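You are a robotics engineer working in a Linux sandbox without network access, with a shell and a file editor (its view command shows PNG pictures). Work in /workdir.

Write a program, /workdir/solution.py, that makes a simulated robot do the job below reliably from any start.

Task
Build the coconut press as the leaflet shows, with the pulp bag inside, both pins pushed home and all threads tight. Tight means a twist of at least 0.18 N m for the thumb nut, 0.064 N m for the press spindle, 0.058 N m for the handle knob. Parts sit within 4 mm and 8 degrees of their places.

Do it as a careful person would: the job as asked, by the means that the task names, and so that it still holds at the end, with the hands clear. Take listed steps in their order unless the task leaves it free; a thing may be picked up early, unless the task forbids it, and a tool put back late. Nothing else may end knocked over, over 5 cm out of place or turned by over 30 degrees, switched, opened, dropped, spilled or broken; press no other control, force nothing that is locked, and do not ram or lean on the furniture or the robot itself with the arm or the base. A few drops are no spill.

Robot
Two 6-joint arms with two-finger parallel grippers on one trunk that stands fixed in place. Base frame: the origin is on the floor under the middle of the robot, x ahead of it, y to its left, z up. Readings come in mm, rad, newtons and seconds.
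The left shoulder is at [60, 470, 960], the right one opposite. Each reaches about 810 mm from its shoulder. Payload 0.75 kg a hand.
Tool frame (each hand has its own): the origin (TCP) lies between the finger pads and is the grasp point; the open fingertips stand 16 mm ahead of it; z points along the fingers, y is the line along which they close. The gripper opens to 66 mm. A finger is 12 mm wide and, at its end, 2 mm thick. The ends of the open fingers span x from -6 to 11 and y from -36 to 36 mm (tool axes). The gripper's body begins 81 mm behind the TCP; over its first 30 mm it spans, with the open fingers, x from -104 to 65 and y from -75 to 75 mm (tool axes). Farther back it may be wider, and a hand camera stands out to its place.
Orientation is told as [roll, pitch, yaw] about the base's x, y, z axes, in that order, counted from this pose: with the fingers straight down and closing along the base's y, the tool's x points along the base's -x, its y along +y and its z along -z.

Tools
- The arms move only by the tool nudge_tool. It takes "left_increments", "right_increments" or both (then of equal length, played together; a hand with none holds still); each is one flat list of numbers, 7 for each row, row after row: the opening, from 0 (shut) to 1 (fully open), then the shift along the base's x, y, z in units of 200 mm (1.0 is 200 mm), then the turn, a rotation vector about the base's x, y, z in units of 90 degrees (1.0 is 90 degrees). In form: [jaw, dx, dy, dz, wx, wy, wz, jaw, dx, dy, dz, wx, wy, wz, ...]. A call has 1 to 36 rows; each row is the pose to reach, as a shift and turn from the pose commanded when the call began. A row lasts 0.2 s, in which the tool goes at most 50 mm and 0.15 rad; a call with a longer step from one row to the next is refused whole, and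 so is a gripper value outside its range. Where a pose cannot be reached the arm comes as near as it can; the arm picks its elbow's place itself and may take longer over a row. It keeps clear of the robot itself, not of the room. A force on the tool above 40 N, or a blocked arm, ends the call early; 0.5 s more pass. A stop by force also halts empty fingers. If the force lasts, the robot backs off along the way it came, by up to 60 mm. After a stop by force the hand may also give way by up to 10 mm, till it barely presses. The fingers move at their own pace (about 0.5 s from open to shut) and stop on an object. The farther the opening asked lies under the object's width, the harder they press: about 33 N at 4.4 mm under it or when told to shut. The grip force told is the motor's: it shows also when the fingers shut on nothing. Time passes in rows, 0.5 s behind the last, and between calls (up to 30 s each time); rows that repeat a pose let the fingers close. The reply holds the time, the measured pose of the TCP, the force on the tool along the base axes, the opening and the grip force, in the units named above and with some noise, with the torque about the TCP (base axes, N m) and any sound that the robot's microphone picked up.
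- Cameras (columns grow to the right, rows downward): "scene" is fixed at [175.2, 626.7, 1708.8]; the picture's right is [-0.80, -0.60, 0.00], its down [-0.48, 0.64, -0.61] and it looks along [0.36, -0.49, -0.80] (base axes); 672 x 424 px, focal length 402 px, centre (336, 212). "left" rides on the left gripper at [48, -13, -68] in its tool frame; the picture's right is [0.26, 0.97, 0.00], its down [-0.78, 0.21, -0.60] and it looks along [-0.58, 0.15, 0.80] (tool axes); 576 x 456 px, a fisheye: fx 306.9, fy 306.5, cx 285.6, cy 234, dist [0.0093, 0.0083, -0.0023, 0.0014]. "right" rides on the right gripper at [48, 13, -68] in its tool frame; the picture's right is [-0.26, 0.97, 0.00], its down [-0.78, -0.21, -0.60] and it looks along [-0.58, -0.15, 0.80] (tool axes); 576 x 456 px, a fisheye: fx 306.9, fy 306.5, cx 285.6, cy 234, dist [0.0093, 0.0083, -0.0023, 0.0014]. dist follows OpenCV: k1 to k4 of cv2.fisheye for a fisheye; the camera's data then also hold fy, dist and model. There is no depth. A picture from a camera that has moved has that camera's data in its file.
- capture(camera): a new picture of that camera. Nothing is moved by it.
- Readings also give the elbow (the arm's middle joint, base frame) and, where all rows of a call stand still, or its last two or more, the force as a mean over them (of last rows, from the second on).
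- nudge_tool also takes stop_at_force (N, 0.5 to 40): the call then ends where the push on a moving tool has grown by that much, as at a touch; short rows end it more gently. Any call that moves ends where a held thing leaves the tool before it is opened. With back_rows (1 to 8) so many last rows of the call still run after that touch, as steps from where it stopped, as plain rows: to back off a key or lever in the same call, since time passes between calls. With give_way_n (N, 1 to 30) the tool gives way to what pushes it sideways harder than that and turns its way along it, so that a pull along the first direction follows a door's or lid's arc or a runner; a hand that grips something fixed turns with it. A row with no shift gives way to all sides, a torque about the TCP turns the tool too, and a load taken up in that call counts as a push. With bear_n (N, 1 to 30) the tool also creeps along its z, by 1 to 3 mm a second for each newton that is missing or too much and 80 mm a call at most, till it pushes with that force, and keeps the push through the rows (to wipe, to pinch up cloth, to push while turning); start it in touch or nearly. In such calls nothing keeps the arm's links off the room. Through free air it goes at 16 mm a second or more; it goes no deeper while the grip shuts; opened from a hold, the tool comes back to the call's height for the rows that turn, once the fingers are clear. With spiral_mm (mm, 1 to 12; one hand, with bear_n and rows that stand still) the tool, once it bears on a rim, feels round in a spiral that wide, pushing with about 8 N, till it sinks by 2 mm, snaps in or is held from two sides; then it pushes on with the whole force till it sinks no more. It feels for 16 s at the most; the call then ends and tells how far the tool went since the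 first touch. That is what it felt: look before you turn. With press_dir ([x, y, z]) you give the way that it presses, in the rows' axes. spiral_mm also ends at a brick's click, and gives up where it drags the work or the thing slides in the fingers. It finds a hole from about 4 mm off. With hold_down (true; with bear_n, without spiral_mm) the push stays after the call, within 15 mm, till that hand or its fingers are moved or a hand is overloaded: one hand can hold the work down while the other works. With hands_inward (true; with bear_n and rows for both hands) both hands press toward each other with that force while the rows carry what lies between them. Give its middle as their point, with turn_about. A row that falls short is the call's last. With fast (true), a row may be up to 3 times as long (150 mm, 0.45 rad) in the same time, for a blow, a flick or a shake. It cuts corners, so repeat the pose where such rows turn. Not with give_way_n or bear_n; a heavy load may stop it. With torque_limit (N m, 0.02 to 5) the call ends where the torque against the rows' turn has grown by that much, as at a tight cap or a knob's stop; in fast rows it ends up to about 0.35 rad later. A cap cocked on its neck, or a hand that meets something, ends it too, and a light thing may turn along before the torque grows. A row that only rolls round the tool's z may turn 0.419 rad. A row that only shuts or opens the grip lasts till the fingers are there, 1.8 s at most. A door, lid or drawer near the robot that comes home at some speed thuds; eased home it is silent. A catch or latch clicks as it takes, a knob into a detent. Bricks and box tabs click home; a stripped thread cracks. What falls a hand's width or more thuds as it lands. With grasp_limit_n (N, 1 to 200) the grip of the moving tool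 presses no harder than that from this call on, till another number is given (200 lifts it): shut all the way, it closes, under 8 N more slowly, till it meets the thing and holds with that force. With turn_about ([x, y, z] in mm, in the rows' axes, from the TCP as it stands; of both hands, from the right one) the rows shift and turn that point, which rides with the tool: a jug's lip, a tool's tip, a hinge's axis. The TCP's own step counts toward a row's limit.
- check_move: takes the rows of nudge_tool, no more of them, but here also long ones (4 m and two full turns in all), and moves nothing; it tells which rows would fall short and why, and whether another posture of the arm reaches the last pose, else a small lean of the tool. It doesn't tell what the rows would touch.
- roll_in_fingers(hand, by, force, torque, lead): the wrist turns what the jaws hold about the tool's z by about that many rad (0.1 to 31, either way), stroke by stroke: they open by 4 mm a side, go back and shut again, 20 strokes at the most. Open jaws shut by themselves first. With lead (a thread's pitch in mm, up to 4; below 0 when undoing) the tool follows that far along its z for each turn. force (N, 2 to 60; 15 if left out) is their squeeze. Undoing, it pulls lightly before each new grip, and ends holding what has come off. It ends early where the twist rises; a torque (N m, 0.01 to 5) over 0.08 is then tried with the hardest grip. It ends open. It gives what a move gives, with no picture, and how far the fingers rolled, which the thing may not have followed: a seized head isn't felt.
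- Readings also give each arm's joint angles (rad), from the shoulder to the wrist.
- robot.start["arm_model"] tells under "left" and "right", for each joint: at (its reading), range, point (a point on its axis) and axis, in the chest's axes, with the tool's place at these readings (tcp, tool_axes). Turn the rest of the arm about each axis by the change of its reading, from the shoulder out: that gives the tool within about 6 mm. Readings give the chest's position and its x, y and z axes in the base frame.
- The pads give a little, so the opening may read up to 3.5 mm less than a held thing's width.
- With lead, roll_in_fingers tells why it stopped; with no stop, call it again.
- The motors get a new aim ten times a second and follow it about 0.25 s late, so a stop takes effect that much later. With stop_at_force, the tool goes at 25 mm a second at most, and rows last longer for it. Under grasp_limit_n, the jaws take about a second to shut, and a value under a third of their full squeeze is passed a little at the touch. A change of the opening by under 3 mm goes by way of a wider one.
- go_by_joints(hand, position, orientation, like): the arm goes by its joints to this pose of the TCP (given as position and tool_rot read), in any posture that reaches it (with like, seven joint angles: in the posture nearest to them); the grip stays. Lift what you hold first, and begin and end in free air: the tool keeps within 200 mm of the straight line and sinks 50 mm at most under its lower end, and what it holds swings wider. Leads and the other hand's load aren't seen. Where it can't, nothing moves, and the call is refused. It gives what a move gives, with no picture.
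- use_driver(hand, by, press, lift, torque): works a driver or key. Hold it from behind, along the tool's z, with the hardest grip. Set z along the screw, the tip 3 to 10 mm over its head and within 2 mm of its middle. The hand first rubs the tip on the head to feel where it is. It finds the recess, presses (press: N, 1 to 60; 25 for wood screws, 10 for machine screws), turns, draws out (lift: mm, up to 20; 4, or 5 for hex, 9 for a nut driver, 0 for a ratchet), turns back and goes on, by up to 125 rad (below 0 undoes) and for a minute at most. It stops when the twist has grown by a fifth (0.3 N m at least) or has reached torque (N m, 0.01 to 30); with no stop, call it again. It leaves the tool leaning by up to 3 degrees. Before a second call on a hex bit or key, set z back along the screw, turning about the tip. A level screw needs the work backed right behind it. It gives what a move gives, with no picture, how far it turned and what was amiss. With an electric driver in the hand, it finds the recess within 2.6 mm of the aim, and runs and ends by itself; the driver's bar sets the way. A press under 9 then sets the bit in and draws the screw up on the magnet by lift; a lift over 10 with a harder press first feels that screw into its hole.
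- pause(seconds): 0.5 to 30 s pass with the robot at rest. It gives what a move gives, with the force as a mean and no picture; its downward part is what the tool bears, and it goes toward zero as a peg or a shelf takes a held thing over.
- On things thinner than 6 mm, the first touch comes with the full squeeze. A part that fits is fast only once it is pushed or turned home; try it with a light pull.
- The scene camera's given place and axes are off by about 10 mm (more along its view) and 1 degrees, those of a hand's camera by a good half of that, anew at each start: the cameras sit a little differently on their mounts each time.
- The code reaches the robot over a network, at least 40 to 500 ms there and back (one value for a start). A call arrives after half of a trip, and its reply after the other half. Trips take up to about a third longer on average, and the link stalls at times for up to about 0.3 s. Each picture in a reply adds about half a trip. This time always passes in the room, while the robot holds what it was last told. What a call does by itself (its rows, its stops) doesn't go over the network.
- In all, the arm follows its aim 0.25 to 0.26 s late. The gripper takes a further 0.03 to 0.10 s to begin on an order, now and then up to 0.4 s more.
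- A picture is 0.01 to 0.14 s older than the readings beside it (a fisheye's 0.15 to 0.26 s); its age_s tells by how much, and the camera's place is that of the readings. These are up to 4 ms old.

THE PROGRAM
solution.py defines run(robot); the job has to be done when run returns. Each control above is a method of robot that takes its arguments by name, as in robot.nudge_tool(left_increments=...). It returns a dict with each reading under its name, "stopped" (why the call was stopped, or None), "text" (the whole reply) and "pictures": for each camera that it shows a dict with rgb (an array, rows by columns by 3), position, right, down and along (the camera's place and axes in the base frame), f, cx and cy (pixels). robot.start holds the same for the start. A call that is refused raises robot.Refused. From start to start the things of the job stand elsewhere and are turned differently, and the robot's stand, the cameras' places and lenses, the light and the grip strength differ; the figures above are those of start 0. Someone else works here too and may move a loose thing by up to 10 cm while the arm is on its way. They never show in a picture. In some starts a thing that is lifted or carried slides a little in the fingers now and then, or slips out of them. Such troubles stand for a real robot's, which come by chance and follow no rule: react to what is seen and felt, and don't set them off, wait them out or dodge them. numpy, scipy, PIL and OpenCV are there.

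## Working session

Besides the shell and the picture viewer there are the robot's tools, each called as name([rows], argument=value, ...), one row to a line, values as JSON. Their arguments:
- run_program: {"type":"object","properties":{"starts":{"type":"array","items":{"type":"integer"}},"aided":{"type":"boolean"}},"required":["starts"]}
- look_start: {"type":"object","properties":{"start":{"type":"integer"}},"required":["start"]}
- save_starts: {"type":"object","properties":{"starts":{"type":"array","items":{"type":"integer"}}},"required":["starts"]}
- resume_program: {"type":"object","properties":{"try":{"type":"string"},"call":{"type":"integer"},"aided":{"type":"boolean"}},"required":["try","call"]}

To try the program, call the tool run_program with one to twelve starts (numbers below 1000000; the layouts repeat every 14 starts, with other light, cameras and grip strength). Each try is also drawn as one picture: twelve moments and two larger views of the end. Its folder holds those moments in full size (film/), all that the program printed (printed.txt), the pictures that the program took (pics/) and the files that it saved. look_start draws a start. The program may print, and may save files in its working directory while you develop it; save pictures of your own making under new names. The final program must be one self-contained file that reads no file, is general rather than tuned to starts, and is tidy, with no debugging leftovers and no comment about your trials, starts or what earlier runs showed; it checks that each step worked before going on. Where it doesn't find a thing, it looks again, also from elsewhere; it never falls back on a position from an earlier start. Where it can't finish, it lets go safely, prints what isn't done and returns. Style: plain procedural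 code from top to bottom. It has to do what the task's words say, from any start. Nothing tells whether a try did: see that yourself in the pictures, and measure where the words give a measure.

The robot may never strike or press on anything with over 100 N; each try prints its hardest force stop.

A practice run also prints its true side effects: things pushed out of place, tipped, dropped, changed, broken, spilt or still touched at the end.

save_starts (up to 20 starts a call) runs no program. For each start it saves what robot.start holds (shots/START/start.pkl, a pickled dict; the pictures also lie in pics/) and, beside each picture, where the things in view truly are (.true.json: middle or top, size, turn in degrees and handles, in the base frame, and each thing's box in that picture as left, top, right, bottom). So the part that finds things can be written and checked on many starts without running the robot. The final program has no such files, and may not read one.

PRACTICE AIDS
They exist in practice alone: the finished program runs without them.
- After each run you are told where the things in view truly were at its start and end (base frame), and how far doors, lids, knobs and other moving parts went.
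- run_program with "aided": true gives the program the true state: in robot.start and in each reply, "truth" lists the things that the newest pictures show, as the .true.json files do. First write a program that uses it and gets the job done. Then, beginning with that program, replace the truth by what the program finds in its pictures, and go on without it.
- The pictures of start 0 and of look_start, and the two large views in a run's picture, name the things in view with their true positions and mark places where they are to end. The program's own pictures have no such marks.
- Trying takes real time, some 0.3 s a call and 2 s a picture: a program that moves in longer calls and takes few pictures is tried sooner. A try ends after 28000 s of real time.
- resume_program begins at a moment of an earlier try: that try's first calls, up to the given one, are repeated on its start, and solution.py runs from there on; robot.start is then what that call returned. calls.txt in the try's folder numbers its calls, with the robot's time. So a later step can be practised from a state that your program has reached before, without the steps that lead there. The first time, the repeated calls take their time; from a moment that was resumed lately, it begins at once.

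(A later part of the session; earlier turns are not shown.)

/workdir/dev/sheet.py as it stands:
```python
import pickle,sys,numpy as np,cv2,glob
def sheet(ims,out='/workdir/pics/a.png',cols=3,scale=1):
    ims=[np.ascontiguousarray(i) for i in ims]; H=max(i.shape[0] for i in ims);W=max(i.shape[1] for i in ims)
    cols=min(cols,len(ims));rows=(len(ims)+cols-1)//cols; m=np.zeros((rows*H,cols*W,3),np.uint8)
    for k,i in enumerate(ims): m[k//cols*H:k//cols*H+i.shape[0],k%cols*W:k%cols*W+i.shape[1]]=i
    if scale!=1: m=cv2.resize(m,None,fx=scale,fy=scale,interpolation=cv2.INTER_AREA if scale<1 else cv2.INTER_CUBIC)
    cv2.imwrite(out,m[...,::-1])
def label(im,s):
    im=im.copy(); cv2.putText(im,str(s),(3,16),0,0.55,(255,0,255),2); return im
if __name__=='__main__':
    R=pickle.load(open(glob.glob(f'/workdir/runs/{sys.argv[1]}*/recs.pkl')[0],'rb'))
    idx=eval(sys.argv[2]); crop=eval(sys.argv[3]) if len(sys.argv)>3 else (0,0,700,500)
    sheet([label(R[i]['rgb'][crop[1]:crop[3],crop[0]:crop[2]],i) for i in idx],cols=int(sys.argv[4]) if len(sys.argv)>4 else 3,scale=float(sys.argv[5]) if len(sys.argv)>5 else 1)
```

```bash
cd /workdir/src; cat e_move.py f_survey.py
```

```text
# ---------------------------------------------------------------- moving without bumping into things

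FINGER_BALLS = np.array([(x, y, z, r) for xs, y, z, r in (
    ((-0.2, 3, 6.2), 1.5, 14.2, 1.8), ((-1.5, 3, 6.5), 3.2, 9, 3), ((-2.5, 6), 5.5, 1, 5), ((-5, 6), 9, -10, 7.5),
    ((-8, 7), 13, -22, 10), ((-12, 10), 15.5, -36, 11), ((-16, 0, 16), 18, -50, 12), ((-10, 10), 18, -64, 12))
    for x in xs])
HAND_BALLS = np.array([(0, y, -84, 24) for y in (-60, -30, 0, 30, 60)] + [
    (51, 14, -79, 20), (30, 10, -97, 22), (-92, 0, -114, 35), (-60, 0, -114, 34), (-10, 0, -110, 39), (0, 0, -155, 38),
    (0, 0, -200, 42)])
TRUNK = [box(181, 700, 0, 841)] + [tube(0, 108, 0, 970, SHOULDER[h][:2]) for h in HANDS]


def hand_balls(h, T, opening):
    """Centres and radii of balls that cover the hand, for a stack of tool poses."""
    finger = FINGER_BALLS + (0, min(opening, FULL_OPEN) / 2, 0, 0)
    hand = np.vstack([finger, finger * (1, -1, 1, 1), HAND_BALLS * (1, SIDE[h], 1, 1)])
    return apply(T, hand[:, :3]), hand[:, 3]


def balls(h, q, opening):
    """The same for hand and forearm, for a stack of joint angles."""
    F = frames(h, q)
    hand, radii = hand_balls(h, F[6], opening)
    elbow, wrist = F[2][:, None, :3, 3], F[3][:, None, :3, 3]
    forearm = elbow + (wrist - elbow) * np.linspace(0, 0.85, 6)[:, None]
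    return np.concatenate([hand, forearm], 1), np.r_[radii, np.full(6, 45)]


def balls_now(h):
    return balls(h, joints(h)[None], ARM[h]['width'])


def distance(points, solids):
    """Signed distance from points to the nearest of some solids."""
    nearest = np.full(points.shape[:-1], np.inf)
    for is_round, x, y, a, b, z0, z1 in solids:
        dx, dy = points[..., 0] - x, points[..., 1] - y
        r = np.hypot(dx, dy)
        sides = [np.maximum(r - b, a - r) if a else r - b] if is_round else [np.abs(dx) - a, np.abs(dy) - b]
        gaps = np.array(sides + [np.maximum(points[..., 2] - z1, z0 - points[..., 2])])
        nearest = np.minimum(nearest, norm(np.maximum(gaps, 0), axis=0) + np.minimum(gaps.max(0), 0))
    return nearest


def held(h):
    return next((name for name, part in PART.items() if part['holder'] == h), None)


def gaps_to_room(points, radii, skip=()):
    """For each set of balls, its gap to the table, the wall, the trunk and every part that stands about."""
    gaps = [(gap - radii).min(1) for gap in (points[..., 2] - TABLE, points[..., 1] + 680, distance(points, TRUNK))]
    for name, part in PART.items():
        if name not in skip and not part['lost']:
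            local = apply(inv(pose(name)), points)
            gap = norm(local, axis=-1) - shape_of(name)['radius'] - radii
            near = gap < 30
            gap[near] = distance(local[near], shape_of(name)['solids']) - np.broadcast_to(radii, gap.shape)[near]
            gaps.append(gap.min(1))
    return np.array(gaps)


def gap_between(one, other):
    (A, a), (B, b) = one, other
    square = (A * A).sum(-1)[..., None] + (B * B).sum(-1)[..., None, :] - 2 * A @ np.swapaxes(B, -1, -2)
    return (np.sqrt(np.maximum(square, 0)) - a[:, None] - b).min((-1, -2))


def clearance(h, q):
    """The least gap of the arm and its load to anything else, for a stack of joint angles."""
    points, radii = balls(h, q, ARM[h]['width'])
    load = held(h)
    if load:
        edges = shape_of(load)['edges'][::2]
        points = np.concatenate([points, apply(forward(h, q) @ PART[load]['T'], edges[:, :3])], 1)
        radii = np.r_[radii, np.abs(edges[:, 6])]
    return np.minimum(gaps_to_room(points, radii, (load,)).min(0), gap_between((points, radii), balls_now(OTHER[h])))


def strain(h, T):
    """How awkward tool poses are for the arm; infinite where it cannot take them."""
    q, far = inverse(h, T)
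    margin = np.concatenate([np.minimum(q - JOINT_LOW, JOINT_HIGH - q) / 0.12, (REACH - far[..., None]) / 14], -1)
    nearness = np.exp(-np.maximum(margin, 0))
    return np.where(margin.min(-1) > 0, nearness.sum(-1) + 2.5 * nearness[..., -1] ** 3 + 0.03 * q[..., 3] ** 2, np.inf)


def within_reach(h, T):
    """The tool pose, leant toward the shoulder if the arm would be stretched too far."""
    for _ in range(12):
        if inverse(h, T)[1] > REACH:
            axis = np.cross(T[:3, 2], T[:3, 3] - SHOULDER[h])
            T = twisted(T, np.r_[0, 0, 0, 0.02 * axis / norm(axis)])
    return T


def effort(h, T, opening, skip=(), overlap=2.):
    """The strain of a stack of tool poses, and a cost for coming near things."""
    cost = strain(h, T)
    fine = np.isfinite(cost)
    if fine.any():
        gaps = gaps_to_room(*balls(h, inverse(h, T[fine])[0], opening), skip)
        nearness = (np.exp(-np.maximum(gaps, 0) / 4) + 3 * np.maximum(-gaps, 0)).sum(0)
        cost[fine] += np.where(gaps.min(0) > -overlap, nearness, np.inf)
    return cost


def blindness(h, T, name, ease=8):
    """A cost for tool poses from which little of a part falls in the free part of the picture."""
    X = apply(inv(T @ camera_mount(h, np.zeros(6))) @ pose(name), shape_of(name)['edges'][::7, :3])
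    across, down = np.abs(np.arctan2(X[..., 0], X[..., 2])), np.arctan2(X[..., 1], X[..., 2])
    return 5 * np.exp(-ease * np.mean((across < 0.9) & (down > -0.72) & (down < 0.35 * across - 0.1), axis=-1))


def find_route(h, start, end):
    """Joint angles to go through so as to keep clear; near its ends the way may be as tight as they are."""
    ends = np.array([start, end])
    tips, gaps, random = forward(h, ends)[:, :3, 3], clearance(h, ends), RIG['random']

    def is_free(a, b, slope):
        q = np.linspace(a, b, int(np.abs((b - a) * (45, 45, 35, 20, 20, 12)).max()) + 3)
        needed = gaps - 1.5 + slope * norm(forward(h, q)[:, None, :3, 3] - tips, axis=-1)
        return np.all(clearance(h, q) > np.minimum(needed.min(1), 170 * slope))

    def raised(q, rise, scatter):
        T = forward(h, q)
        inward = (SHOULDER[h] - T[:3, 3]) * (1, 1, 0)
        ways = np.array([UP, inward / norm(inward), -T[:3, 2], random.normal(size=3)])
        T = shift(rise * ((1, 0.25, 0, 0) + scatter * random.random(4) * (-1, 1, 1, 1)) @ ways) @ T
        return np.clip(inverse(h, T)[0], JOINT_LOW + (0, 0, 0.42, 0, 0, 0), JOINT_HIGH)

    trees = [[start]], [[end]]
    for attempt in range(-1, 600):
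        slope, side = 0.13 if attempt < 200 else 0.06, attempt % 2
        if attempt >= 0:
            branch = trees[side][random.integers(len(trees[side])) * (attempt > 7)]
            q = raised(branch[-1], (40, 80, 130, 190)[attempt // 2 % 4], attempt > 7)
            q = q + (ends[1 - side] - q) * random.random(6) * (len(branch) > 1)
            if not is_free(branch[-1], q, slope):
                continue
            trees[side].append(branch + [q])
        for other in sorted(trees[1 - side], key=lambda branch: norm(branch[-1] - trees[side][-1][-1]))[:3]:
            if is_free(trees[side][-1][-1], other[-1], slope):
                return (trees[side][-1] + other[::-1])[::1 - 2 * side]
    raise Failed('there is no free way for the %s arm' % h)


def travel(h, T):
    """Bring the tool to a pose through free air. Friction in a stretched arm can pass for a force, so it may try again."""
    for attempt in range(5):
        if not ARM[h]['exact'] and inverse(h, tool(h))[1] < REACH - 25:
            renew_command(h, 0.5)
        route = find_route(h, joints(h), inverse(h, within_reach(h, T))[0])
        pace = (0.7 if held(h) else 1) / (1 + attempt / 2)
        if send(h, np.vstack([joint_line(h, a, b, pace) for a, b in zip(route, route[1:])]), 0.1):
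            return
        if attempt and inverse(h, tool(h))[1] < REACH - 55:
            break
    raise Failed('the %s arm was stopped on its way' % h)


def glide(h, T, step=10., touching=False):
    """Move the tool along a straight line; where it is meant to touch something, a stop is no failure."""
    T = within_reach(h, T)
    for _ in range(3):
        start = tool(h)
        twist = twist_between(start, T)
        count = int(max(norm(twist[:3]), 150 * norm(twist[3:])) / step) + 2
        poses = np.array([twisted(start, twist * share) for share in np.r_[np.arange(1, count) / (count - 0.7), 1]])
        if send(h, inverse(h, poses)[0], 0 if touching else 0.15) or touching or norm((T - tool(h))[:3, 3]) < 4:
            return
    raise Failed('the %s arm was stopped' % h)


def trim(h, T, local, tolerance=0.5, loose_axis=(0, 0, 0)):
    """Bring the tool to a pose, most exactly at one of its points: each big joint is urged harder till it creeps there."""
    urge, weight = np.full((3, 6), 0.75), np.eye(3) - 0.65 * np.outer(loose_axis, loose_axis)
    for attempt in range(10):
        point, q, command = at(tool(h), local), ARM[h]['read'], inverse(h, ARM[h]['command'])[0]
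        miss, J = weight @ (at(T, local) - point), weight @ jacobian(h, joints(h), point)[:3]
        wrist = (inverse(h, T)[0] - joints(h))[3:]
        wrist *= (np.abs(wrist) > 0.016 * tolerance) * (attempt < 2)
        note('  trim', at(T, local) - point, wrist * 1000)  #DEV
        if norm(miss) < tolerance * (1 + attempt / 10) and not wrist.any():
            return
        miss -= J[:, 3:] @ wrist
        steps = [np.linalg.lstsq(np.r_[J * (*use, 0, 0, 0), 25 * np.eye(6)], np.r_[miss, np.zeros(6)], rcond=None)[0].round(6)
                 for use in np.ndindex(2, 2, 2)][not wrist.any():]
        step = min(steps, key=lambda step: norm(miss - J @ step) + 0.25 * np.count_nonzero(step))
        way, used = np.sign(step), (np.sign(step).astype(int), np.arange(6))
        rest = q + lead(h, q, 0)
        kept = rest + np.clip(command - rest, -JOINT_FRICTION / 2, JOINT_FRICTION / 2)
        kept[3:] = command[3:] + wrist
        push = np.where(way, q + step + lead(h, q, way * urge[used]), kept)
        play(h, [push, push, np.where(way, rest + step / 2, kept)])
        short = way * (q + step - ARM[h]['read']) / (lead(h, q, 1) - lead(h, q, 0))
        urge[used] += np.clip(0.7 * short, -0.3, 0.25) + 0.05 * np.sign(short)


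def park(h):
    if norm(tool(h)[:3, 3] - (260, -430 * SIDE[h], 1050)) > 30:
        travel(h, tool_pose((260, -430 * SIDE[h], 1050), 0, 0))


def view_poses(point, far, tilts):
    """Tool poses that have the point in the free part of the picture, at about that distance from the fingers."""
    heading, tilt, roll = np.meshgrid(np.arange(0, 360, 30), tilts, np.arange(0, 360, 45))
    return tool_pose(point, *(DEG * np.array([heading, tilt, roll]).reshape(3, -1))) @ shift((0.25 * far - 10, 0, -far))


def sameness(poses, pics):
    return sum(2 * np.exp(-norm(poses[:, :3, :3] - pic['tool'][:3, :3], axis=(1, 2)))
               + 2 * np.exp(-3 * norm(poses[:, :3, 2] - pic['tool'][:3, 2], axis=1)) for pic in pics)


def look_at(point, far, hands=HANDS, unlike=()):
    """A picture of the point from an easy pose that differs from those of the given pictures."""
    poses = view_poses(point, far, (0, 15, 30, 45))
    costs = np.array([effort(h, poses, ARM[h]['width']) + effort(h, shift((0, 0, -15)) @ poses, FULL_OPEN)
                      + sameness(poses, unlike) + 2 * (1 + poses[:, 2, 2]) for h in hands])
    k, best = np.unravel_index(costs.argmin(), costs.shape)
    if not np.isfinite(costs.min()):
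        raise Failed('no camera can be brought there')
    park(OTHER[hands[k]])
    travel(hands[k], poses[best])
    return snap(hands[k])


def side_views(h, point, names, way):
    """Two unlike poses from which this hand sees the named parts, clear of the other hand as that goes on by way."""
    centres, radii = balls_now(OTHER[h])
    swept = np.hstack([centres, centres + way]), np.r_[radii, radii - 15]
    poses = np.vstack([view_poses(point, far, (40, 55, 70, 85)) for far in (110, 150, 200)])
    cost = effort(h, shift(-20 * UP) @ poses, FULL_OPEN) + norm(poses[:, :3, 3] - point, axis=1) / 60
    poses, cost = poses[np.isfinite(cost)], cost[np.isfinite(cost)]
    q = inverse(h, poses)[0]
    cost += sum(blindness(h, poses, name, 4) for name in names) + (poses[:, 2, 2] + 0.55) ** 2
    cost[(gap_between(balls(h, q, FULL_OPEN), swept) < 55) | (clearance(h, q) < 25)] = np.inf
    views = []
    while len(views) < 2 and np.isfinite(cost).any():
        views.append(poses[cost.argmin()])
        eyes = (at(poses, (48, 0, -68)) - point)[:, :2]
        cost += 4 * (eyes @ eyes[cost.argmin()] / norm(eyes, axis=1) / norm(eyes[cost.argmin()])) ** 2
    return views[::-1]


# ---------------------------------------------------------------- getting to know the table

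SURVEY = [(330, -250, 1040, 0, 0, 0), (290, -70, 1010, 10, -10, 0), (420, -100, 1000, 70, 8, -25),
          (550, -120, 1010, 35, 22, -10), (550, -280, 1010, 0, 5, 0), (540, -450, 1010, 0, 0, -15),
          (400, -460, 1010, 90, -15, -90), (270, -470, 980, 0, -12, 0), (390, -420, 1000, 90, 22, 0),
          (580, -340, 1010, 0, 18, 160), (500, -110, 1010, 40, 25, 150), (350, -190, 960, 90, 0, 0)]
BY_SIZE = ['leaflet', 'pan', 'dish', 'barrel', 'bar', 'disc', 'bag', 'sieve', 'cup', 'handle', 'column 1', 'column 2',
           'pin 1', 'pin 2', 'nut 1', 'nut 2', 'knob', 'spindle', 'washer 1', 'washer 2']
SURE = 0.43


def survey(hands=HANDS):
    """Pictures of the whole table; the list above is for the right hand, and is mirrored for the left."""
    pics = []
    for h in hands:
        park(OTHER[h])
        for x, y, z, heading, tilt, roll in SURVEY:
            T = tool_pose((x, SIDE[h] * y, z), SIDE[h] * heading * DEG, tilt * DEG, SIDE[h] * roll * DEG)
            if clearance(h, inverse(h, T[None])[0])[0] > 20:
                travel(h, T)
                pics.append(snap(h))
    return pics


def balance_colours(pics):
    """Take each camera's colour cast from the wood of the boards."""
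    grid = np.stack(np.meshgrid(np.arange(-150, 151, 10), np.arange(-130, 131, 10), 10), -1).reshape(-1, 3)
    points = np.vstack([apply(pose(name), grid) for name in ('rack', 'board')])
    for h in HANDS:
        own = [(pic, pixels(pic, points)) for pic in pics if pic['hand'] == h]
        light = np.log(np.vstack([sample(pic['rgb'], uv)[sample(pic['clear'], uv)] for pic, uv in own]) + 8.)
        cast = np.median(light - light[:, 1:2], axis=0) - (0.21, 0, -0.33)
        ARM[h]['gain'] = np.exp(-1.07 * cast)
        for pic, _ in own:
            pic['rgb'] = balanced(pic['rgb'], ARM[h]['gain'])


def circle_base(pics):
    """Pictures of the base from several sides, with each hand."""
    middle, views = guesses(pics, 'base', np.eye(4), 1)[0][:3, 3] + 30 * UP, []
    put('unknown', shift((560, -380, TABLE)), np.zeros(6))
    for h in HANDS[::-1]:
        own = []
        for far in (215, 200, 200, 190, 190):
            own.append(look_at(middle, far, (h,), own))
            observe(own[-1], 'fingers')
        views += own
    PART['unknown']['lost'] = True
    return views


def find_base(views):
    """Find the base in each picture by itself; how the findings differ tells the arms' errors."""
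    cov, findings = np.diag([6, 6, 7, 0.03, 0.03, 0.04]) ** 2, []
    for pic in views:
        attend(pic)
        fits = [fit([pic], 'base', T @ turn(2, yaw), cov) for T in guesses([pic], 'base', np.eye(4), 2) for yaw in (0, np.pi)]
        T, _, match = fit([pic], 'base', max(fits, key=lambda result: result[2])[0], cov / 4)
        findings.append((match, pic, inv(pic['camera']) @ T))
    findings = ranked(findings)
    note('base', np.array([f[0] for f in findings]) * 10)  #DEV
    match, pic, seen = findings[0]
    if match < 0.55:
        raise Failed('the base was not found')
    put('base', levelled(pic['camera'] @ seen, TABLE), 12 * FLAT)
    for match, pic, seen in findings:
        attend(pic)
        observe(pic, 'base', 0.58, seen if match > 0.62 else None)


def yaw_of(T):
    return np.arctan2(T[1, 0], T[0, 0])


def levelled(T, height):
    return shift((*T[:2, 3], height)) @ turn(2, yaw_of(T))


def review(pics, names, least=0.55):
    for pic in pics:
        attend(pic)
        for name in names:
            observe(pic, name, least)
    for pic in pics:
        attend(pic)
    return pics


def find_boards(pics):
    """Find the two boards, which lie side by side."""
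    review(pics, [])
    wood = plan_view(pics, TABLE + 10, lambda rgb: likeness(rgb, 'wood')[..., None])[..., 0]
    outline = np.pad(np.pad(np.zeros((152, 132)), 4, constant_values=1), 4, constant_values=-1)
    scores = [cv2.filter2D(wood * (side * MAP[..., 1] > 0), -1, outline, borderType=cv2.BORDER_CONSTANT) for side in (-1, 1)]
    row = np.max(scores, axis=2).sum(0).argmax()
    for name, score in zip(('rack', 'board'), scores):
        put(name, shift((*MAP[row, score[row].argmax()] - CELL / 2, TABLE)), 5 * FLAT)
    review(pics, ['rack', 'board'], 0.62)
    FILTER['cov'] *= 4
    review(pics, ['fingers', 'base', 'rack', 'board'])


def calibrate():
    """Learn both arms' errors from the fingers, the base and the two boards. Gives the pictures taken."""
    for h in HANDS:
        park(h)
        for opening in (25, 45, FULL_OPEN):
            set_jaw(h, opening)
            observe(snap(h), 'fingers')
    pics = survey()
    views = circle_base(pics)
    find_base(views)
    pics = views + sorted(pics, key=lambda pic: norm(pic['camera'][:2, 3] - pose('base')[:2, 3]))
    find_boards(pics)
    balance_colours(pics)
    return pics


def rests_of(name, fallen=False):
    """The ways in which a part may rest on a level place."""
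    rests = {'leaflet': [turn(1, 30 * DEG)],
             'pin': [shift((50, 0, 15)) @ turn(1, -90 * DEG), shift((50, 0, 2)) @ turn(1, -81 * DEG)][:1 + fallen],
             'column': [np.eye(4), shift((90, 0, 7)) @ turn(1, -90 * DEG)][:1 + fallen],
             'nut': [np.eye(4), shift((7, 0, 13.7)) @ turn(1, -90 * DEG)][:1 + fallen],
             'knob': [np.eye(4), shift((8, 0, 12)) @ turn(1, -90 * DEG)][:1 + fallen],
             'spindle': [np.eye(4), shift((45, 0, 8)) @ turn(1, -84 * DEG)]}
    return rests.get(name.split()[0], [np.eye(4)])


def with_hole_found(pics, name, T):
    """A column's pose, turned by a quarter if need be: its faces mirror the wood, but its cross hole looks grey."""
    def greyness(U):
        faces = [(pic, *in_sight(pic, name, U, line((0, y, 21), (0, y, 48), 16)[:, :3])) for pic in pics for y in (-7.3, 7.3)]
        tints = [np.log(sample(pic['rgb'], uv) + 8.) @ (-1, 0, 1) for pic, _, uv, seen in faces if seen[5:].all()]
        return sum(tint[:8].max() - tint[8:].max() for tint in tints) + 0.4 * abs(U[:3, 1] @ pose('rack')[:3, 0])

    note('hole', greyness(T), greyness(T @ turn(2, np.pi / 2)))  #DEV
    return max(T, T @ turn(2, np.pi / 2), key=greyness)


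def glance(point, count):
    """Pictures of a place from several sides."""
    pics = []
    for _ in range(count):
        pics.append(steadied(look_at(point, 170, [h for h in HANDS if not held(h)], pics)))
    return pics


def look_round(name, poses):
    """Search close pictures for a part, at and round the given poses. Gives the best score and pose."""
    pics = glance(at(poses[0], shape_of(name)['paint'].mean(0)), 4)
    found = search(pics, name, rests_of(name, True), poses[0][:3, 3]) + [judge(pics, name, T) for T in poses]
    score, T = ranked(found)[0]
    note('LOCATE', name, score, T[:3, 3], T[2, 2])  #DEV
    return score, with_hole_found(pics, name, T) if name.startswith('column') else T, pics


def locate(name, poses=(), pics=None):
    """Find a part: round the given poses, else all over the table, with a close look at the likeliest places."""
    found = [look_round(name, poses)] if len(poses) else [(0,)]
    if found[0][0] < SURE:
        pics = pics or review(survey(), ['rack', 'board', 'base'])
        for score, T in search(pics, name, rests_of(name, True))[:3]:
            if ranked(found)[0][0] < SURE and score > 0.22 and min(norm(T[:3, 3] - SHOULDER[h]) for h in HANDS) < 820:
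                found.append(look_round(name, [T]))
    if ranked(found)[0][0] < (SURE if name.startswith('washer') else 0.3):
        PART[name].update(lost=name != 'base' and not PART[name]['built'], doubt=False)
        return False
    _, T, pics = ranked(found)[0]
    if name == 'base':
        change = levelled(T, TABLE) @ inv(pose(name))
        for part in [PART[name]] + [part for part in PART.values() if part['built']]:
            part.update(T=change @ part['T'], doubt=False)
        slacken(name, 3)
        review(pics, ['rack', 'board', 'base'])
    else:
        put(name, T, LOOSE)
    return True


def take_stock():
    """Find all parts, and look closely at those that are in doubt. One that lies hidden is sought when it is needed."""
    pics, unsure = calibrate(), []
    for name in BY_SIZE:
        score, T = search(pics, name, rests_of(name))[0]
        put(name, with_hole_found(pics, name, T) if name.startswith('column') else T, LOOSE)
        PART[name]['lost'] = score < 0.25
        if score < SURE and name != 'leaflet':
            note('STOCK', name, score)  #DEV
            unsure.append(name)
    for name in unsure:
        locate(name, pics=review(pics, []))
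    RIG.update(swapped=bool(pose('base')[0, 0] > 0), first_yaw=yaw_of(pose('base')))
```

```bash
cd /workdir/src; cat b_shapes.py; cat ../dev/ed.py; cat ../dev/mk.py; cat ../dev/D; cat ../dev/dry.py
```

```text
# ---------------------------------------------------------------- shapes of the parts
# An edge sample is a row of point, direction and radius (not zero for the outline of a cylinder).
# A solid is a row of roundness, centre x and y, two sizes (half sides, or inner and outer radius), bottom and top.

def ring(r, z, centre=(0, 0), n=40, arc=(0, 360)):
    a = DEG * (arc[0] + (arc[1] - arc[0]) * (np.arange(n) + 0.5) / n)
    return np.c_[centre[0] + r * np.cos(a), centre[1] + r * np.sin(a), z + 0 * a, -np.sin(a), np.cos(a), 0 * a, 0 * a]


def line(a, b, n=8, r=0.):
    along = np.subtract(b, a) / norm(np.subtract(b, a))
    return np.c_[np.linspace(a, b, n + 2)[1:-1], np.tile(along, (n, 1)), np.full(n, r)]


def flanks(r, z0, z1, n=6):
    return np.r_[line((0, 0, z0), (0, 0, z1), n, r), line((0, 0, z0), (0, 0, z1), n, -r)]


def oblong(hx, hy, z, centre=(0, 0), n=(5, 5)):
    corner = [(centre[0] + a * hx, centre[1] + b * hy, z) for a, b in ((-1, -1), (1, -1), (1, 1), (-1, 1))]
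    return np.vstack([line(corner[i], corner[(i + 1) % 4], n[i % 2]) for i in range(4)])


def uprights(hx, hy, z0, z1, centre=(0, 0), n=6):
    corners = [(centre[0] + a * hx, centre[1] + b * hy) for a in (-1, 1) for b in (-1, 1)]
    return np.vstack([line((*c, z0), (*c, z1), n) for c in corners])


def cross_hole(r, x, y, z):
    return ring(r, y, (x, z), 14)[:, [0, 2, 1, 3, 5, 4, 6]]


def tube(inner, outer, z0, z1, centre=(0, 0)):
    return 1, *centre, inner, outer, z0, z1


def box(hx, hy, z0, z1, centre=(0, 0)):
    return 0, *centre, hx, hy, z0, z1


def shape(edges, solids, colour=None, paint=(), level=0., turns=0):
    """paint: points of the given colour. level: height of the clearest edges. turns: half turns that look unlike."""
    solids = np.array(solids, float).reshape(-1, 7)
    paint = np.vstack(paint)[:, :3] if colour else None
    edges = np.vstack(edges)
    return dict(edges=edges, solids=solids, colour=colour, paint=paint, level=level, turns=turns,
                radius=norm(edges[:, :3], axis=1).max() + 5)


SOCKETS = ((-95, 33), (95, 33))
MIDDLE, CUP_RING, RACK = (0, 33), (0, -63), (70, -30)
SHAPES = {
    'board': shape([oblong(160, 140, 10, n=(36, 36))], [box(160, 140, 0, 10)],
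                   'wood', [oblong(150, 130, 10), oblong(120, 100, 10)], 10, 1),
    'rack': shape([oblong(160, 140, 10, n=(36, 36)), oblong(18, 95, 32.4, RACK, (4, 14))],
                  [box(160, 140, 0, 10), box(18, 95, 0, 32.4, RACK)]
                  + [box(18, 4, 0, 18, (135, y)) for y in (70, -70)] + [box(15, 4, 0, 18, (5, y)) for y in (-30, -100)]
                  + [box(10, 8, 0, 29, (-92, y)) for y in (0, -56)],
                  'wood', [oblong(150, 130, 10), oblong(120, 100, 10)], 10, 2),
    'leaflet': shape([line((0, -210, 0), (0, 210, 0), 40), line((0, -210, 0), (0, -210, 200), 20),
                      line((0, 210, 0), (0, 210, 200), 20)], [box(10, 210, 0, 300, (10, 0))],
                     'white', [line((0, -210, 5), (0, 210, 5), 40)], 0, 2),
    'unknown': shape([oblong(90, 100, 190)], [box(90, 100, 0, 190)]),
    'base': shape([oblong(110.2, 97.2, z, n=(16, 16)) + (0, 0, 0, 0, 0, 0, r) for z in (1.5, 8.5) for r in (-1.5, 1.5)]
                  + [ring(r, z, MIDDLE, 36, (-72, 252)) for r, z in ((61.8, 68.3), (60.3, 68.5), (60.3, 63.8))]
                  + [ring(r, z, MIDDLE, 24) for r, z in ((62, 54.2), (39.7, 21.2), (49.9, 10.2))]
                  + [ring(r, 12, CUP_RING, 20) for r in (27.8, 26.2)]
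                  + [e for c in SOCKETS for e in (
                      oblong(14.9, 14.9, 59.4, c, (7, 7)), oblong(14.9, 14.9, 10.4, c), oblong(7.5, 7.5, 59.4, c),
                      uprights(14.9, 14.9, 10, 59, c), cross_hole(3.5, c[0], 18.1, 45.8))],
                  [box(111.6, 98.6, 1.5, 8.5), box(110.2, 97.2, 0, 10), tube(0, 61.8, 54.2, 63, MIDDLE),
                   tube(60.4, 62, 62, 68.4, MIDDLE), tube(0, 39.7, 0, 58, MIDDLE)] + [box(14.9, 14.9, 0, 59.4, c) for c in SOCKETS],
                  'green', [oblong(100, 88, 10), ring(40, 63, MIDDLE, 8)], 10, 2),
    'column': shape([uprights(7, 7, 3, 139, n=16), oblong(7, 7, 139), oblong(7, 7, 2.5), flanks(3.8, 139, 177, 14),
                     ring(3.2, 179, n=14), ring(3.8, 157, n=10), cross_hole(3.2, 0, -7, 25.4), cross_hole(3.2, 0, 7, 25.4)],
                    [box(7, 7, 2.5, 139), tube(0, 3.7, 139, 178)], 'steel', [oblong(5.5, 5.5, 139)], 139, 1),
    'pin': shape([flanks(7.9, 39, 59, 8), flanks(2.8, 8, 36, 12), flanks(2.3, 3, 5, 2), ring(6.8, 61, n=24), ring(6.2, 37, n=24),
                  ring(0.8, 0, n=6)], [tube(0, 7.8, 38.5, 59.5), tube(0, 6.2, 37, 61), tube(0, 2.7, 8, 40)],
                 'red', [ring(8, 45, n=10), ring(8, 55, n=10)], 12, 2),
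    'cup': shape([ring(27.5, 32.5), ring(25.8, 32.5), ring(23.9, 2, n=20), ring(24.8, 0, n=20)],
                 [tube(25.8, 27.3, 28, 32), tube(24.4, 25.6, 6, 28), tube(0, 24, 0, 2)], 'steel',
                 [ring(26.3, 32, n=12), ring(12, 2, n=8)], 32),
    'sieve': shape([ring(28.3, 25.3), ring(25.1, 25.3), ring(28.3, 13), flanks(28.3, 13, 25, 4)],
                   [tube(25.1, 28.2, 13, 25), tube(0, 18, 0, 9)], 'red', [ring(26.5, 25, n=16)], 25),
    'pan': shape([ring(r, z, n=n, arc=(-78, 258)) for r, z, n in ((58.3, 18, 56), (56.9, 18, 56), (56.9, 1.8, 28), (58.3, 0.5, 28))]
                 + [line((x, -58, 13.2), (x, -86, 13.2), 12) for x in (-11.5, 11.5)] + [line((-9, -86, 2), (9, -86, 2))],
                 [tube(56.9, 58.3, 0.5, 18), tube(0, 57, 0.5, 1.8), box(11.5, 14, 0, 2, (0, -72))]
                 + [box(0.7, 14, 0, 13.2, (x, -72)) for x in (-10.8, 10.8)],
                 'steel', [ring(40, 2, n=12), line((0, -58, 3), (0, -86, 3), 6)], 18, 2),
    'dish': shape([ring(52.3, 26, n=56), ring(51.2, 26, n=56), ring(51.2, 3.8), ring(52.3, 0)],
                  [tube(51.2, 52.3, 0, 26), tube(0, 52, 0, 3.8)], 'brass', [ring(51.2, 20, n=20), ring(52.3, 20, n=20)], 26),
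    'barrel': shape([ring(47.3, 70, n=56), ring(45.6, 70, n=56), ring(45.6, 0, n=28), ring(47.3, 0, n=28),
                     flanks(47.3, 0, 70)], [tube(45.6, 47.3, 0, 70)], 'steel', [ring(46.5, 70, n=24)], 70),
    'bag': shape([ring(39.5, 33), flanks(40, 5, 32), ring(38, 1), ring(8.5, 54, n=16), ring(7.6, 44.3, n=16), flanks(7.8, 41, 48, 4)],
                 [tube(0, 39.5, 3, 33), tube(0, 33, 0, 38), tube(0, 7.6, 0, 54)],
                 'white', [ring(30, 39, n=12), ring(18, 40, n=8)], 32),
    'disc': shape([ring(42.1, 7.2), ring(42.1, 0, n=24), ring(15.3, 40, n=28), ring(16, 7.2, n=16), flanks(16, 7, 39)],
                  [tube(0, 42.1, 0, 7.2), tube(0, 15.9, 0, 39.3)], 'steel', [ring(34, 7.2, n=12), ring(8, 40, n=6)], 7),
    'bar': shape([oblong(111, 15, 18, n=(26, 6)), oblong(111, 15, 0, n=(16, 4)), uprights(111, 15, 0, 18, n=3),
                  ring(4.7, 18, (-95, 0), 14), ring(4.7, 18, (95, 0), 14), ring(7.3, 18, n=20)],
                 [box(111, 15, 0, 18)], 'green', [oblong(104, 10, 18, n=(10, 1))], 18, 1),
    'washer': shape([ring(10.8, 6, n=28), ring(4.3, 6, n=14), ring(10.8, 0, n=20)], [tube(0, 10.8, 0, 6)],
                    'steel', [ring(7.5, 6, n=10)], 6),
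    'nut': shape([ring(13.7, 14, n=32), ring(3.9, 14, n=12), ring(13.7, 0, n=28), flanks(13.7, 0, 14, 3)],
                 [tube(0, 13.7, 0, 14)], 'brass', [ring(9, 14, n=10)], 14),
    'spindle': shape([flanks(6.9, 3, 46, 12), ring(13, 46.3, n=32), ring(13, 61.3, n=32), flanks(13, 46, 61.3),
                      flanks(2.5, 74, 84, 5), ring(2, 84.5, n=6)],
                     [tube(0, 6.8, 0, 47), tube(0, 13, 46.3, 61.3), tube(0, 4.8, 61, 73.5), tube(0, 2.4, 73, 84.5)],
                     'steel', [ring(10, 61.5, n=10)], 62),
    'square': shape([uprights(4.8, 4.8, 61.5, 73.5, n=8), oblong(4.8, 4.8, 73.5, n=(7, 7)), oblong(4.8, 4.8, 61.6, n=(7, 7))],
                    [box(4.8, 4.8, 61, 73.5)]),
    'handle': shape([e for z in (0.3, 11.7) for s in (-1, 1) for e in (
        line((15, 7.1 * s, z), (60, 7.1 * s, z)), line((-15, 7.1 * s, z), (-60, 7.1 * s, z)),
        line((59.8 * s, -7, z), (59.8 * s, 7, z), 4))] + [oblong(13.8, 11.7, 12), oblong(13.8, 11.7, 0), oblong(5.4, 5.4, 12, n=(4, 4))],
                    [box(59.8, 7.1, 0.3, 11.7), box(13.8, 11.7, 0, 12)], 'black',
                    [line((15, 0, 12), (60, 0, 12)), line((-15, 0, 12), (-60, 0, 12))], 12, 1),
    'knob': shape([ring(11.5, 16, n=32), ring(12, 0, n=28), ring(2.7, 0, n=14), flanks(12, 0, 15)], [tube(0, 12, 0, 14.5), tube(0, 10, 0, 16)],
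                  'red', [ring(8, 17, n=10), ring(3, 17, n=4)], 15),
}


def finger_edges(width):
    sides = []
    for s in (-1, 1):
        y = s * (width / 2 + np.array([1.9, 13.23, 0, 5.53]))
        sides += [line((7.97, y[0], 16), (13.19, y[1], -10), 14), line((-1.81, y[2], 16), (-22, y[3], -40), 20),
                  line((7, y[2], 16), (-0.8, y[2], 16), 6)]
    return np.vstack(sides)


import glob,re
def _f(k): return glob.glob(f'/workdir/src/{k}_*.py')[0]
def rep(k,a,b,n=1):
    s=open(_f(k)).read();assert s.count(a)>=1 and (n==0 or s.count(a)==n),(k,a,s.count(a));open(_f(k),'w').write(s.replace(a,b))
def fn(k,name,new):
    """replace a whole top-level function"""
    s=open(_f(k)).read();a=s.index('\ndef '+name+'(')+1;m=re.search(r'\n\n\n(?=\S)',s[a:]);b=a+m.end() if m else len(s)
    open(_f(k),'w').write(s[:a]+(new.strip('\n')+('\n\n\n' if m else '\n\n') if new else '')+s[b:])

def sh(name,new):
    s=open(_f('b')).read();a=s.index("    '%s': shape("%name);b=a+1+re.search(r"\n(    '\w+': shape|\})",s[a:]).start()
    open(_f('b'),'w').write(s[:a]+"    '%s': shape(%s),\n"%(name,new)+s[b:])
import sys,re
from harness import source
src=source()
if sys.argv[1]=='dev':
    h=open('/workdir/dev/harness.py').read()
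    h=re.sub(r"def source\(\):.*",lambda m:"def source(): return "+repr(src),h,count=1)
    out=h+"""
@guarded
def run(robot):
    S=load('sol.py');tap=Tap(robot,S);S.RIG['check']=tap.checkpoint;S.run(tap);tap.checkpoint('end')
"""
else:
    out=''.join(l for l in src.splitlines(True) if '#DEV' not in l)
    out=re.sub(r'\n+(?=# -----)','\n\n\n',out);out=re.sub(r'\n{4,}','\n\n\n',out).rstrip()+'\n'
open(sys.argv[2] if sys.argv[2:] else '/workdir/solution.py','w').write(out);compile(out,'s','exec');print(len(out.splitlines()),'lines')
bash par.sh dry.py 2>&1 | cut -c1-400 | sed -E 's/ [a-z]+[12]?:p[0-5]\b//g'
"""planner only: perfect arm, parts where the survey found them"""
from off import *
def dry(l,verbose=False):
    S=load();sv(S,l);P,F,_=pickle.load(open(f'st{l}.pkl','rb'));S.PART.update(P);S.FILTER.update(F);S.FILTER['x']*=0;log=[];S.note=lambda *a,**k:(log.append(a),verbose and print(fmt(a)))
    S.RIG.update(random=np.random.default_rng(0),swapped=bool(S.pose('base')[0,0]>0),first_yaw=S.yaw_of(S.pose('base')))
    for n,p in P.items():
        p['lost']=p.get('score',1)<.3 or (n.startswith('washer') and p['score']<.36);p['built']=False;p['tries']=0;p['slack']=0;p['doubt']=False
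        if n.startswith('column'): p['T']=S.shift((*p['T'][:2,3],750))@S.turn(2,np.pi/2)
    for h in S.HANDS: S.ARM[h].update(read=S.inverse(h,S.tool_pose((260,-430*S.SIDE[h],1050),0,0))[0],width=66,jaw=66,load=0,exact=True)
    def send(h,path,*a,**k):
        assert np.isfinite(path).all();far=S.inverse(h,S.forward(h,path))[1].max();far>593 and log.append(('far',far,[f.line[:22] for f in traceback.extract_stack()][-3]));((path<S.JOINT_LOW-.03)|(path>S.JOINT_HIGH+.03)).any() and log.append(('far',999,''));S.ARM[h]['read']=path[-1];return True
    def jaw(h,o,f=0): S.ARM[h].update(jaw=o,width=o or sys._getframe(1).f_locals.get('width',25))
    def slide(h,goal,*a,**k): S.glide(h,goal@S.inv(S.PART[S.held(h)]['T']))
    S.send,S.set_jaw,S.snap,S.observe,S.trim,S.slide_in=send,jaw,lambda h:dict(hand=h,tool=S.tool(h)),lambda *a,**k:True,lambda *a,**k:0,slide
    S.spot=S.is_held=lambda *a:True
    def locate(n,*a):
        f=sys._getframe(1).f_locals
        if 'socket' in f:
            T=S.shift(-.8*f['moved'])@S.pose(n);S.PART[n]['doubt']=False;k=np.r_[f['socket'],0];a=S.at(T,k)+f['way'];b=S.at(T,k*(-1,1,1))+.15*f['way'];d=(a-b)*np.sign(k[0]);S.PART[n]['T']=S.shift(a)@S.turn(2,np.arctan2(d[1],d[0]))@S.shift(-k);log.append(('pull',))
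        if 'local' in f:
            T=f['result'].copy();T[2,3]=min(T[2,3],S.ground(S.apply(T,.7*S.shape_of(n)['edges'][:,:3])[:,:2]).max()+1+9*(T[2,3]>755));S.PART[n]['T']=T
        return True
    S.locate=locate;S.start_thread=lambda h,g:slide(h,g);S.fit=lambda *a:(0,0,np.random.rand())
    S.twist_on=lambda h:.3*(S.misfit(sys._getframe(1).f_locals['name'])[1]<.5)
    return S,log
if __name__=='__main__':
  for l in eval(sys.argv[1]):
    S,log=dry(l,len(sys.argv)>2);out=[];t0=time.time()
    for n in ['drag']*hasattr(S,'draw_base_near')+S.ORDER:
        log.clear();S.PART.get(n,{})['lost']=False
        try:
            if n=='drag': S.draw_base_near();out.append('%s%d>%d x%d%s'%(np.int32(S.pose('base')[:2,3]),S.RIG['first_yaw']/S.DEG,S.yaw_of(S.pose('base'))/S.DEG,log.count(('pull',)),[a[1] for a in log if a[0]=='clear']));continue
            if n[-1]=='1': S.PART[n[:-1]+'2']['lost']=False;S.pair_up(n[:-2])
            S.build_in(n);out.append(''.join('D' for a in log if a[0]=='DRAW')+''.join('(%s)'%a[1] for a in log if a[0]=='clear')+n[:4].strip()+n[-1:]*n[-1].isdigit()+':'+''.join('%s%.0f'%(a[3][0],a[2]) for a in log if a[0]=='PLAN')+''.join('/%s%.0f,%.0f'%(a[1][0],*a[2:]) for a in log if a[0]=='STROKE')+''.join('^%d%s'%a[1:] for a in sorted(a for a in log if a[0]=='far')[-1:]))
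        except Exception as e:
            out.append('!%s<%s>'%(n,short(e).split(' @')[-1].split()[-1] if 'Failed' in short(e) else short(e)))
            if n!='drag': S.put(n,S.seats(n)[0],S.LOOSE)
            for h in S.HANDS: S.ARM[h]['read']=S.inverse(h,S.tool_pose((260,-430*S.SIDE[h],1050),0,0))[0]
    print(l,*out,round(time.time()-t0))
```

```bash
cd /workdir/dev; cat L; for s in 50 53 65 69 68; do echo == $s; ./L 032_$s 90 9999 'STROKE|TIGHT|DRAG' | cut -c1-150; done
```

```text
#!/bin/bash
# L run from to [pattern]
awk -v a=$2 -v b=${3:-99999} '$1>=a && $1<=b' /workdir/runs/${1/_/_start}/log.txt | grep -v "saw fingers\|saw rack\|saw board" | grep -E "${4:-.}" | sed 's/\[ */[/g; s/  */ /g; s/ \]/]/g' | cut -d' ' -f1,3- | cut -c1-200
== 50
817 STROKE right 35.00 90.00
1230 TIGHT nut 1 True 1.32 0.28 0.00 -1.11
1272 STROKE right 0.00 300.00
1377 TIGHT nut 2 True 1.18 -0.83 0.01 -0.64
1413 STROKE right 30.00 135.00
1561 TIGHT spindle True 0.67 -0.27 0.01 -0.19
1650 STROKE right 35.00 135.00
1818 TIGHT knob True 0.52 -0.52 0.02 -0.53
== 53
906 STROKE left 40.00 75.00
1239 TIGHT nut 1 True 1.02 0.30 0.01 -0.87
1269 STROKE left 0.00 300.00
1398 TIGHT nut 2 True 0.78 -0.51 0.01 -0.44
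1428 STROKE left 35.00 120.00
1600 TIGHT spindle True 0.79 -0.70 0.01 -0.60
1856 STROKE left 35.00 120.00
2018 TIGHT knob True 0.42 0.01 0.02 -0.18
== 65
928 STROKE left 40.00 105.00
1118 TIGHT nut 1 True 2.42 -0.33 0.01 -0.32
1154 STROKE left 0.00 300.00
1242 TIGHT nut 2 True 0.45 -1.09 0.02 -0.24
1274 STROKE left 30.00 135.00
1389 TIGHT spindle True 0.19 -1.76 0.00 -0.19
1469 STROKE left 25.00 120.00
1649 TIGHT knob True 0.94 -1.95 0.04 -0.26
== 69
1025 STROKE right 40.00 120.00
1174 TIGHT nut 1 True 0.37 0.28 0.01 -0.28
1204 STROKE right 0.00 300.00
1283 TIGHT nut 2 True 0.39 -0.20 0.03 -0.29
1313 STROKE right 20.00 135.00
1415 TIGHT spindle True 0.30 0.14 0.01 -0.12
1479 STROKE right 25.00 135.00
1638 TIGHT knob True 0.92 -0.77 0.07 -0.31
== 68
845 STROKE left 0.00 300.00
939 TIGHT nut 1 True 1.04 -0.79 0.02 -0.34
969 STROKE right 5.00 300.00
1065 TIGHT nut 2 True 0.34 -0.57 0.02 -0.29
```

```bash
cd /workdir/dev; cat off.py | cut -c1-260; cat t4.py | cut -c1-400; cat par.sh; nproc
```

```text
from harness import *
from sheet import sheet,label
def runof(l): return f'0{"09" if l<12 else "10"}_start{l+14}'
def survey_pics(S,l):
    R=Replay(runof(l),S);S.start_up(R);pics=[];truth={}
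    while R.n+1<len(R.L):
        n,kw,_=R.L[R.n+1]
        if n=='capture': pics.append(S.snap(kw['camera']));truth.update({(t['name'],round(t['centre'][0]/6),round(t['centre'][1]/6)):t for t in R.truth})
        else: S.take_reply(R.nudge_tool())
    return pics,list(truth.values())
def overlay(S,pic,items,scale=2,crop=None):
    im=cv2.resize(pic['rgb'],None,fx=scale,fy=scale,interpolation=cv2.INTER_CUBIC)
    for k,(name,T) in enumerate(items):
        for u in S.expected_edges(pic,name,T)[0]: cv2.circle(im,(int(((u[0]+.5)*scale-.5)*8),int(((u[1]+.5)*scale-.5)*8)),7,[(255,0,255),(0,60,255),(255,255,0)][k%3],-1,cv2.LINE_AA,3)
    if crop is not None: im=im[max(0,int(crop[1]*scale)):int(crop[3]*scale),max(0,int(crop[0]*scale)):int(crop[2]*scale)]
    return im
def sv(S,l):
    pics,truth,A,P,F=pickle.load(open(f'/workdir/dev/sv{l}.pkl','rb'));S.ARM.update(A);S.PART.clear();S.PART.update(P);S.FILTER.update(F);return pics,truth
def crops(S,pics,P,n=2,half=40,scale=3):
    """n best crops round a point"""
    P=np.array([P],float);ok=[p for p in pics if S.sample(p['clear'],S.pixels(p,P))[0]]
    ok.sort(key=lambda p:S.norm(p['camera'][:3,3]-P));out=[]
    for p in ok[:n]:
        u=S.pixels(p,P)[0];out.append(cv2.resize(cv2.getRectSubPix(p['rgb'],(2*half,2*half),tuple(map(float,u))),None,fx=scale,fy=scale,interpolation=cv2.INTER_CUBIC))
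    return out
def side(S,p,T,r,z0,z1,k=4,name=None):
    """picture laid on the plane through the part's axis that faces the camera; ticks every 10 mm"""
    e=S.at(S.inv(T),p['camera'][:3,3]);u=np.cross([0,0,1],e);u/=S.norm(u)
    a,z=np.arange(-r,r,1/k),np.arange(z1,z0,-1/k)
    im=cv2.remap(p['rgb'],np.float32(S.pixels(p,S.apply(T,a[None,:,None]*u+z[:,None,None]*S.UP))),None,cv2.INTER_CUBIC)
    for t in range(-(-z0//10)*10,z1,10): y=int((z1-t)*k);im[y:y+1,:10]=255;im[y:y+1,int(r*k)-1:int(r*k)+2]=(255,0,255);cv2.putText(im,str(t),(10,y+4),0,.35,(255,255,0))
    for t in range(-(r//10)*10,r,10): im[:8,int((t+r)*k)]=255
    cv2.putText(im,'el%d'%np.degrees(np.arctan2(e[2]-(z0+z1)/2,S.norm(e[:2]))),(30,20),0,.4,(255,0,255))
    return im
def pack(ims,W=1200,out='/workdir/pics/a.png'):
    rows=[[]]
    for i in ims:
        if sum(j.shape[1] for j in rows[-1])+i.shape[1]>W: rows.append([])
        rows[-1].append(i)
    R=[np.hstack([np.pad(i,((0,max(j.shape[0] for j in r)-i.shape[0]),(0,0),(0,0))) for i in r]) for r in rows if r];w=max(r.shape[1] for r in R)
    cv2.imwrite(out,np.vstack([np.pad(r,((0,0),(0,w-r.shape[1]),(0,0))) for r in R])[...,::-1])
def seen_pics(S,run,pred):
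    """(pic,name,T,match,call) for logged sightings"""
    n0=int(open(rundir(run)+'/n0').read());seen={}
    for s in stream(rundir(run)+'/seen.pkl'):
        if pred(s): seen.setdefault(s[0],[]).append(s)
    out=[];w={}
    for n,(name,kw,r) in enumerate(calls(run,False),n0):
        if 'left_width' in r: w={h:r[h+'_width'] for h in S.HANDS}
        if name=='capture' and n in seen and len(seen[n])<8:
            h=kw['camera'];p=dict(r['pictures'][h]);T=S.shift(p['position']);T[:3,:3]=S.Rotation.from_matrix(np.c_[p['right'],p['down'],p['along']]).as_matrix()
            p.update(hand=h,width=w[h],read=S.inverse(h,T@S.inv(S.camera_mount(h,np.zeros(6))))[0],rgb=cv2.GaussianBlur(cv2.imdecode(p['rgb'],1),(0,0),.6));S.attend(p)
            for s in seen[n]: out.append((dict(p,camera=s[4]),s[1],s[3],s[2],n))
    return out
def flat(S,p,T,a0,a1,b0,b1,k):
    """picture laid on the x-y plane of T"""
    a,b=np.arange(a0,a1,1/k),np.arange(b1,b0,-1/k)
    im=cv2.remap(p['rgb'],np.float32(S.pixels(p,S.apply(T,np.stack(np.broadcast_arrays(a[None],b[:,None],0),-1)))),None,cv2.INTER_CUBIC);im=np.uint8(255*(im/255)**.7)
    for t in range(-(-b0//10)*10,b1,10): y=int((b1-t)*k);im[y:y+1,:10]=255;cv2.putText(im,str(t),(10,y+4),0,.35,(255,255,0))
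    for t in range(-(-a0//10)*10,a1,10): im[:8,int((t-a0)*k)]=255
    return im
from off import *
S=load();ims=[]
for l in eval(sys.argv[1]):
    pics,truth=sv(S,l);t0=time.time();log=[];S.note=lambda *a,**k:log.append(a)
    out=[]
    for p in pics: p['other arm']=(np.zeros((1,1,3)),np.ones(1))
    for n in S.BY_SIZE: sc,T=S.search(pics,n,S.rests_of(n))[0];S.put(n,S.with_hole_found(pics,n,T) if n[:3]=='col' else T,S.LOOSE);S.PART[n].update(score=sc,lost=sc<.25)
    for n in S.BY_SIZE:
        f=S.shape_of(n);c=S.at(S.pose(n),(0,0,(f['solids'][:,5].min()+f['solids'][:,6].max())/2))
        d=[S.norm((c-t['centre'])) for t in truth if n.split()[0] in t['name'].split()]
        (S.PART[n]['score']<.48 or d and min(d)>19) and out.append('%s%d%s'%(n[:3],100*S.PART[n]['score'],'(!%d)'%min(d) if d and min(d)>19 else ''))
    print(l,*out,round(time.time()-t0))
    for p in pics: p.pop('grain',0)
    pickle.dump((S.PART,S.FILTER,log),open(f'st{l}.pkl','wb'))
#!/bin/bash
python $1 "range(7)" $2 > /tmp/o1 2>&1 & python $1 "range(7,14)" $2 > /tmp/o2 2>&1; wait; cat /tmp/o1 /tmp/o2 | sed 's/np.float64//g'
2
```

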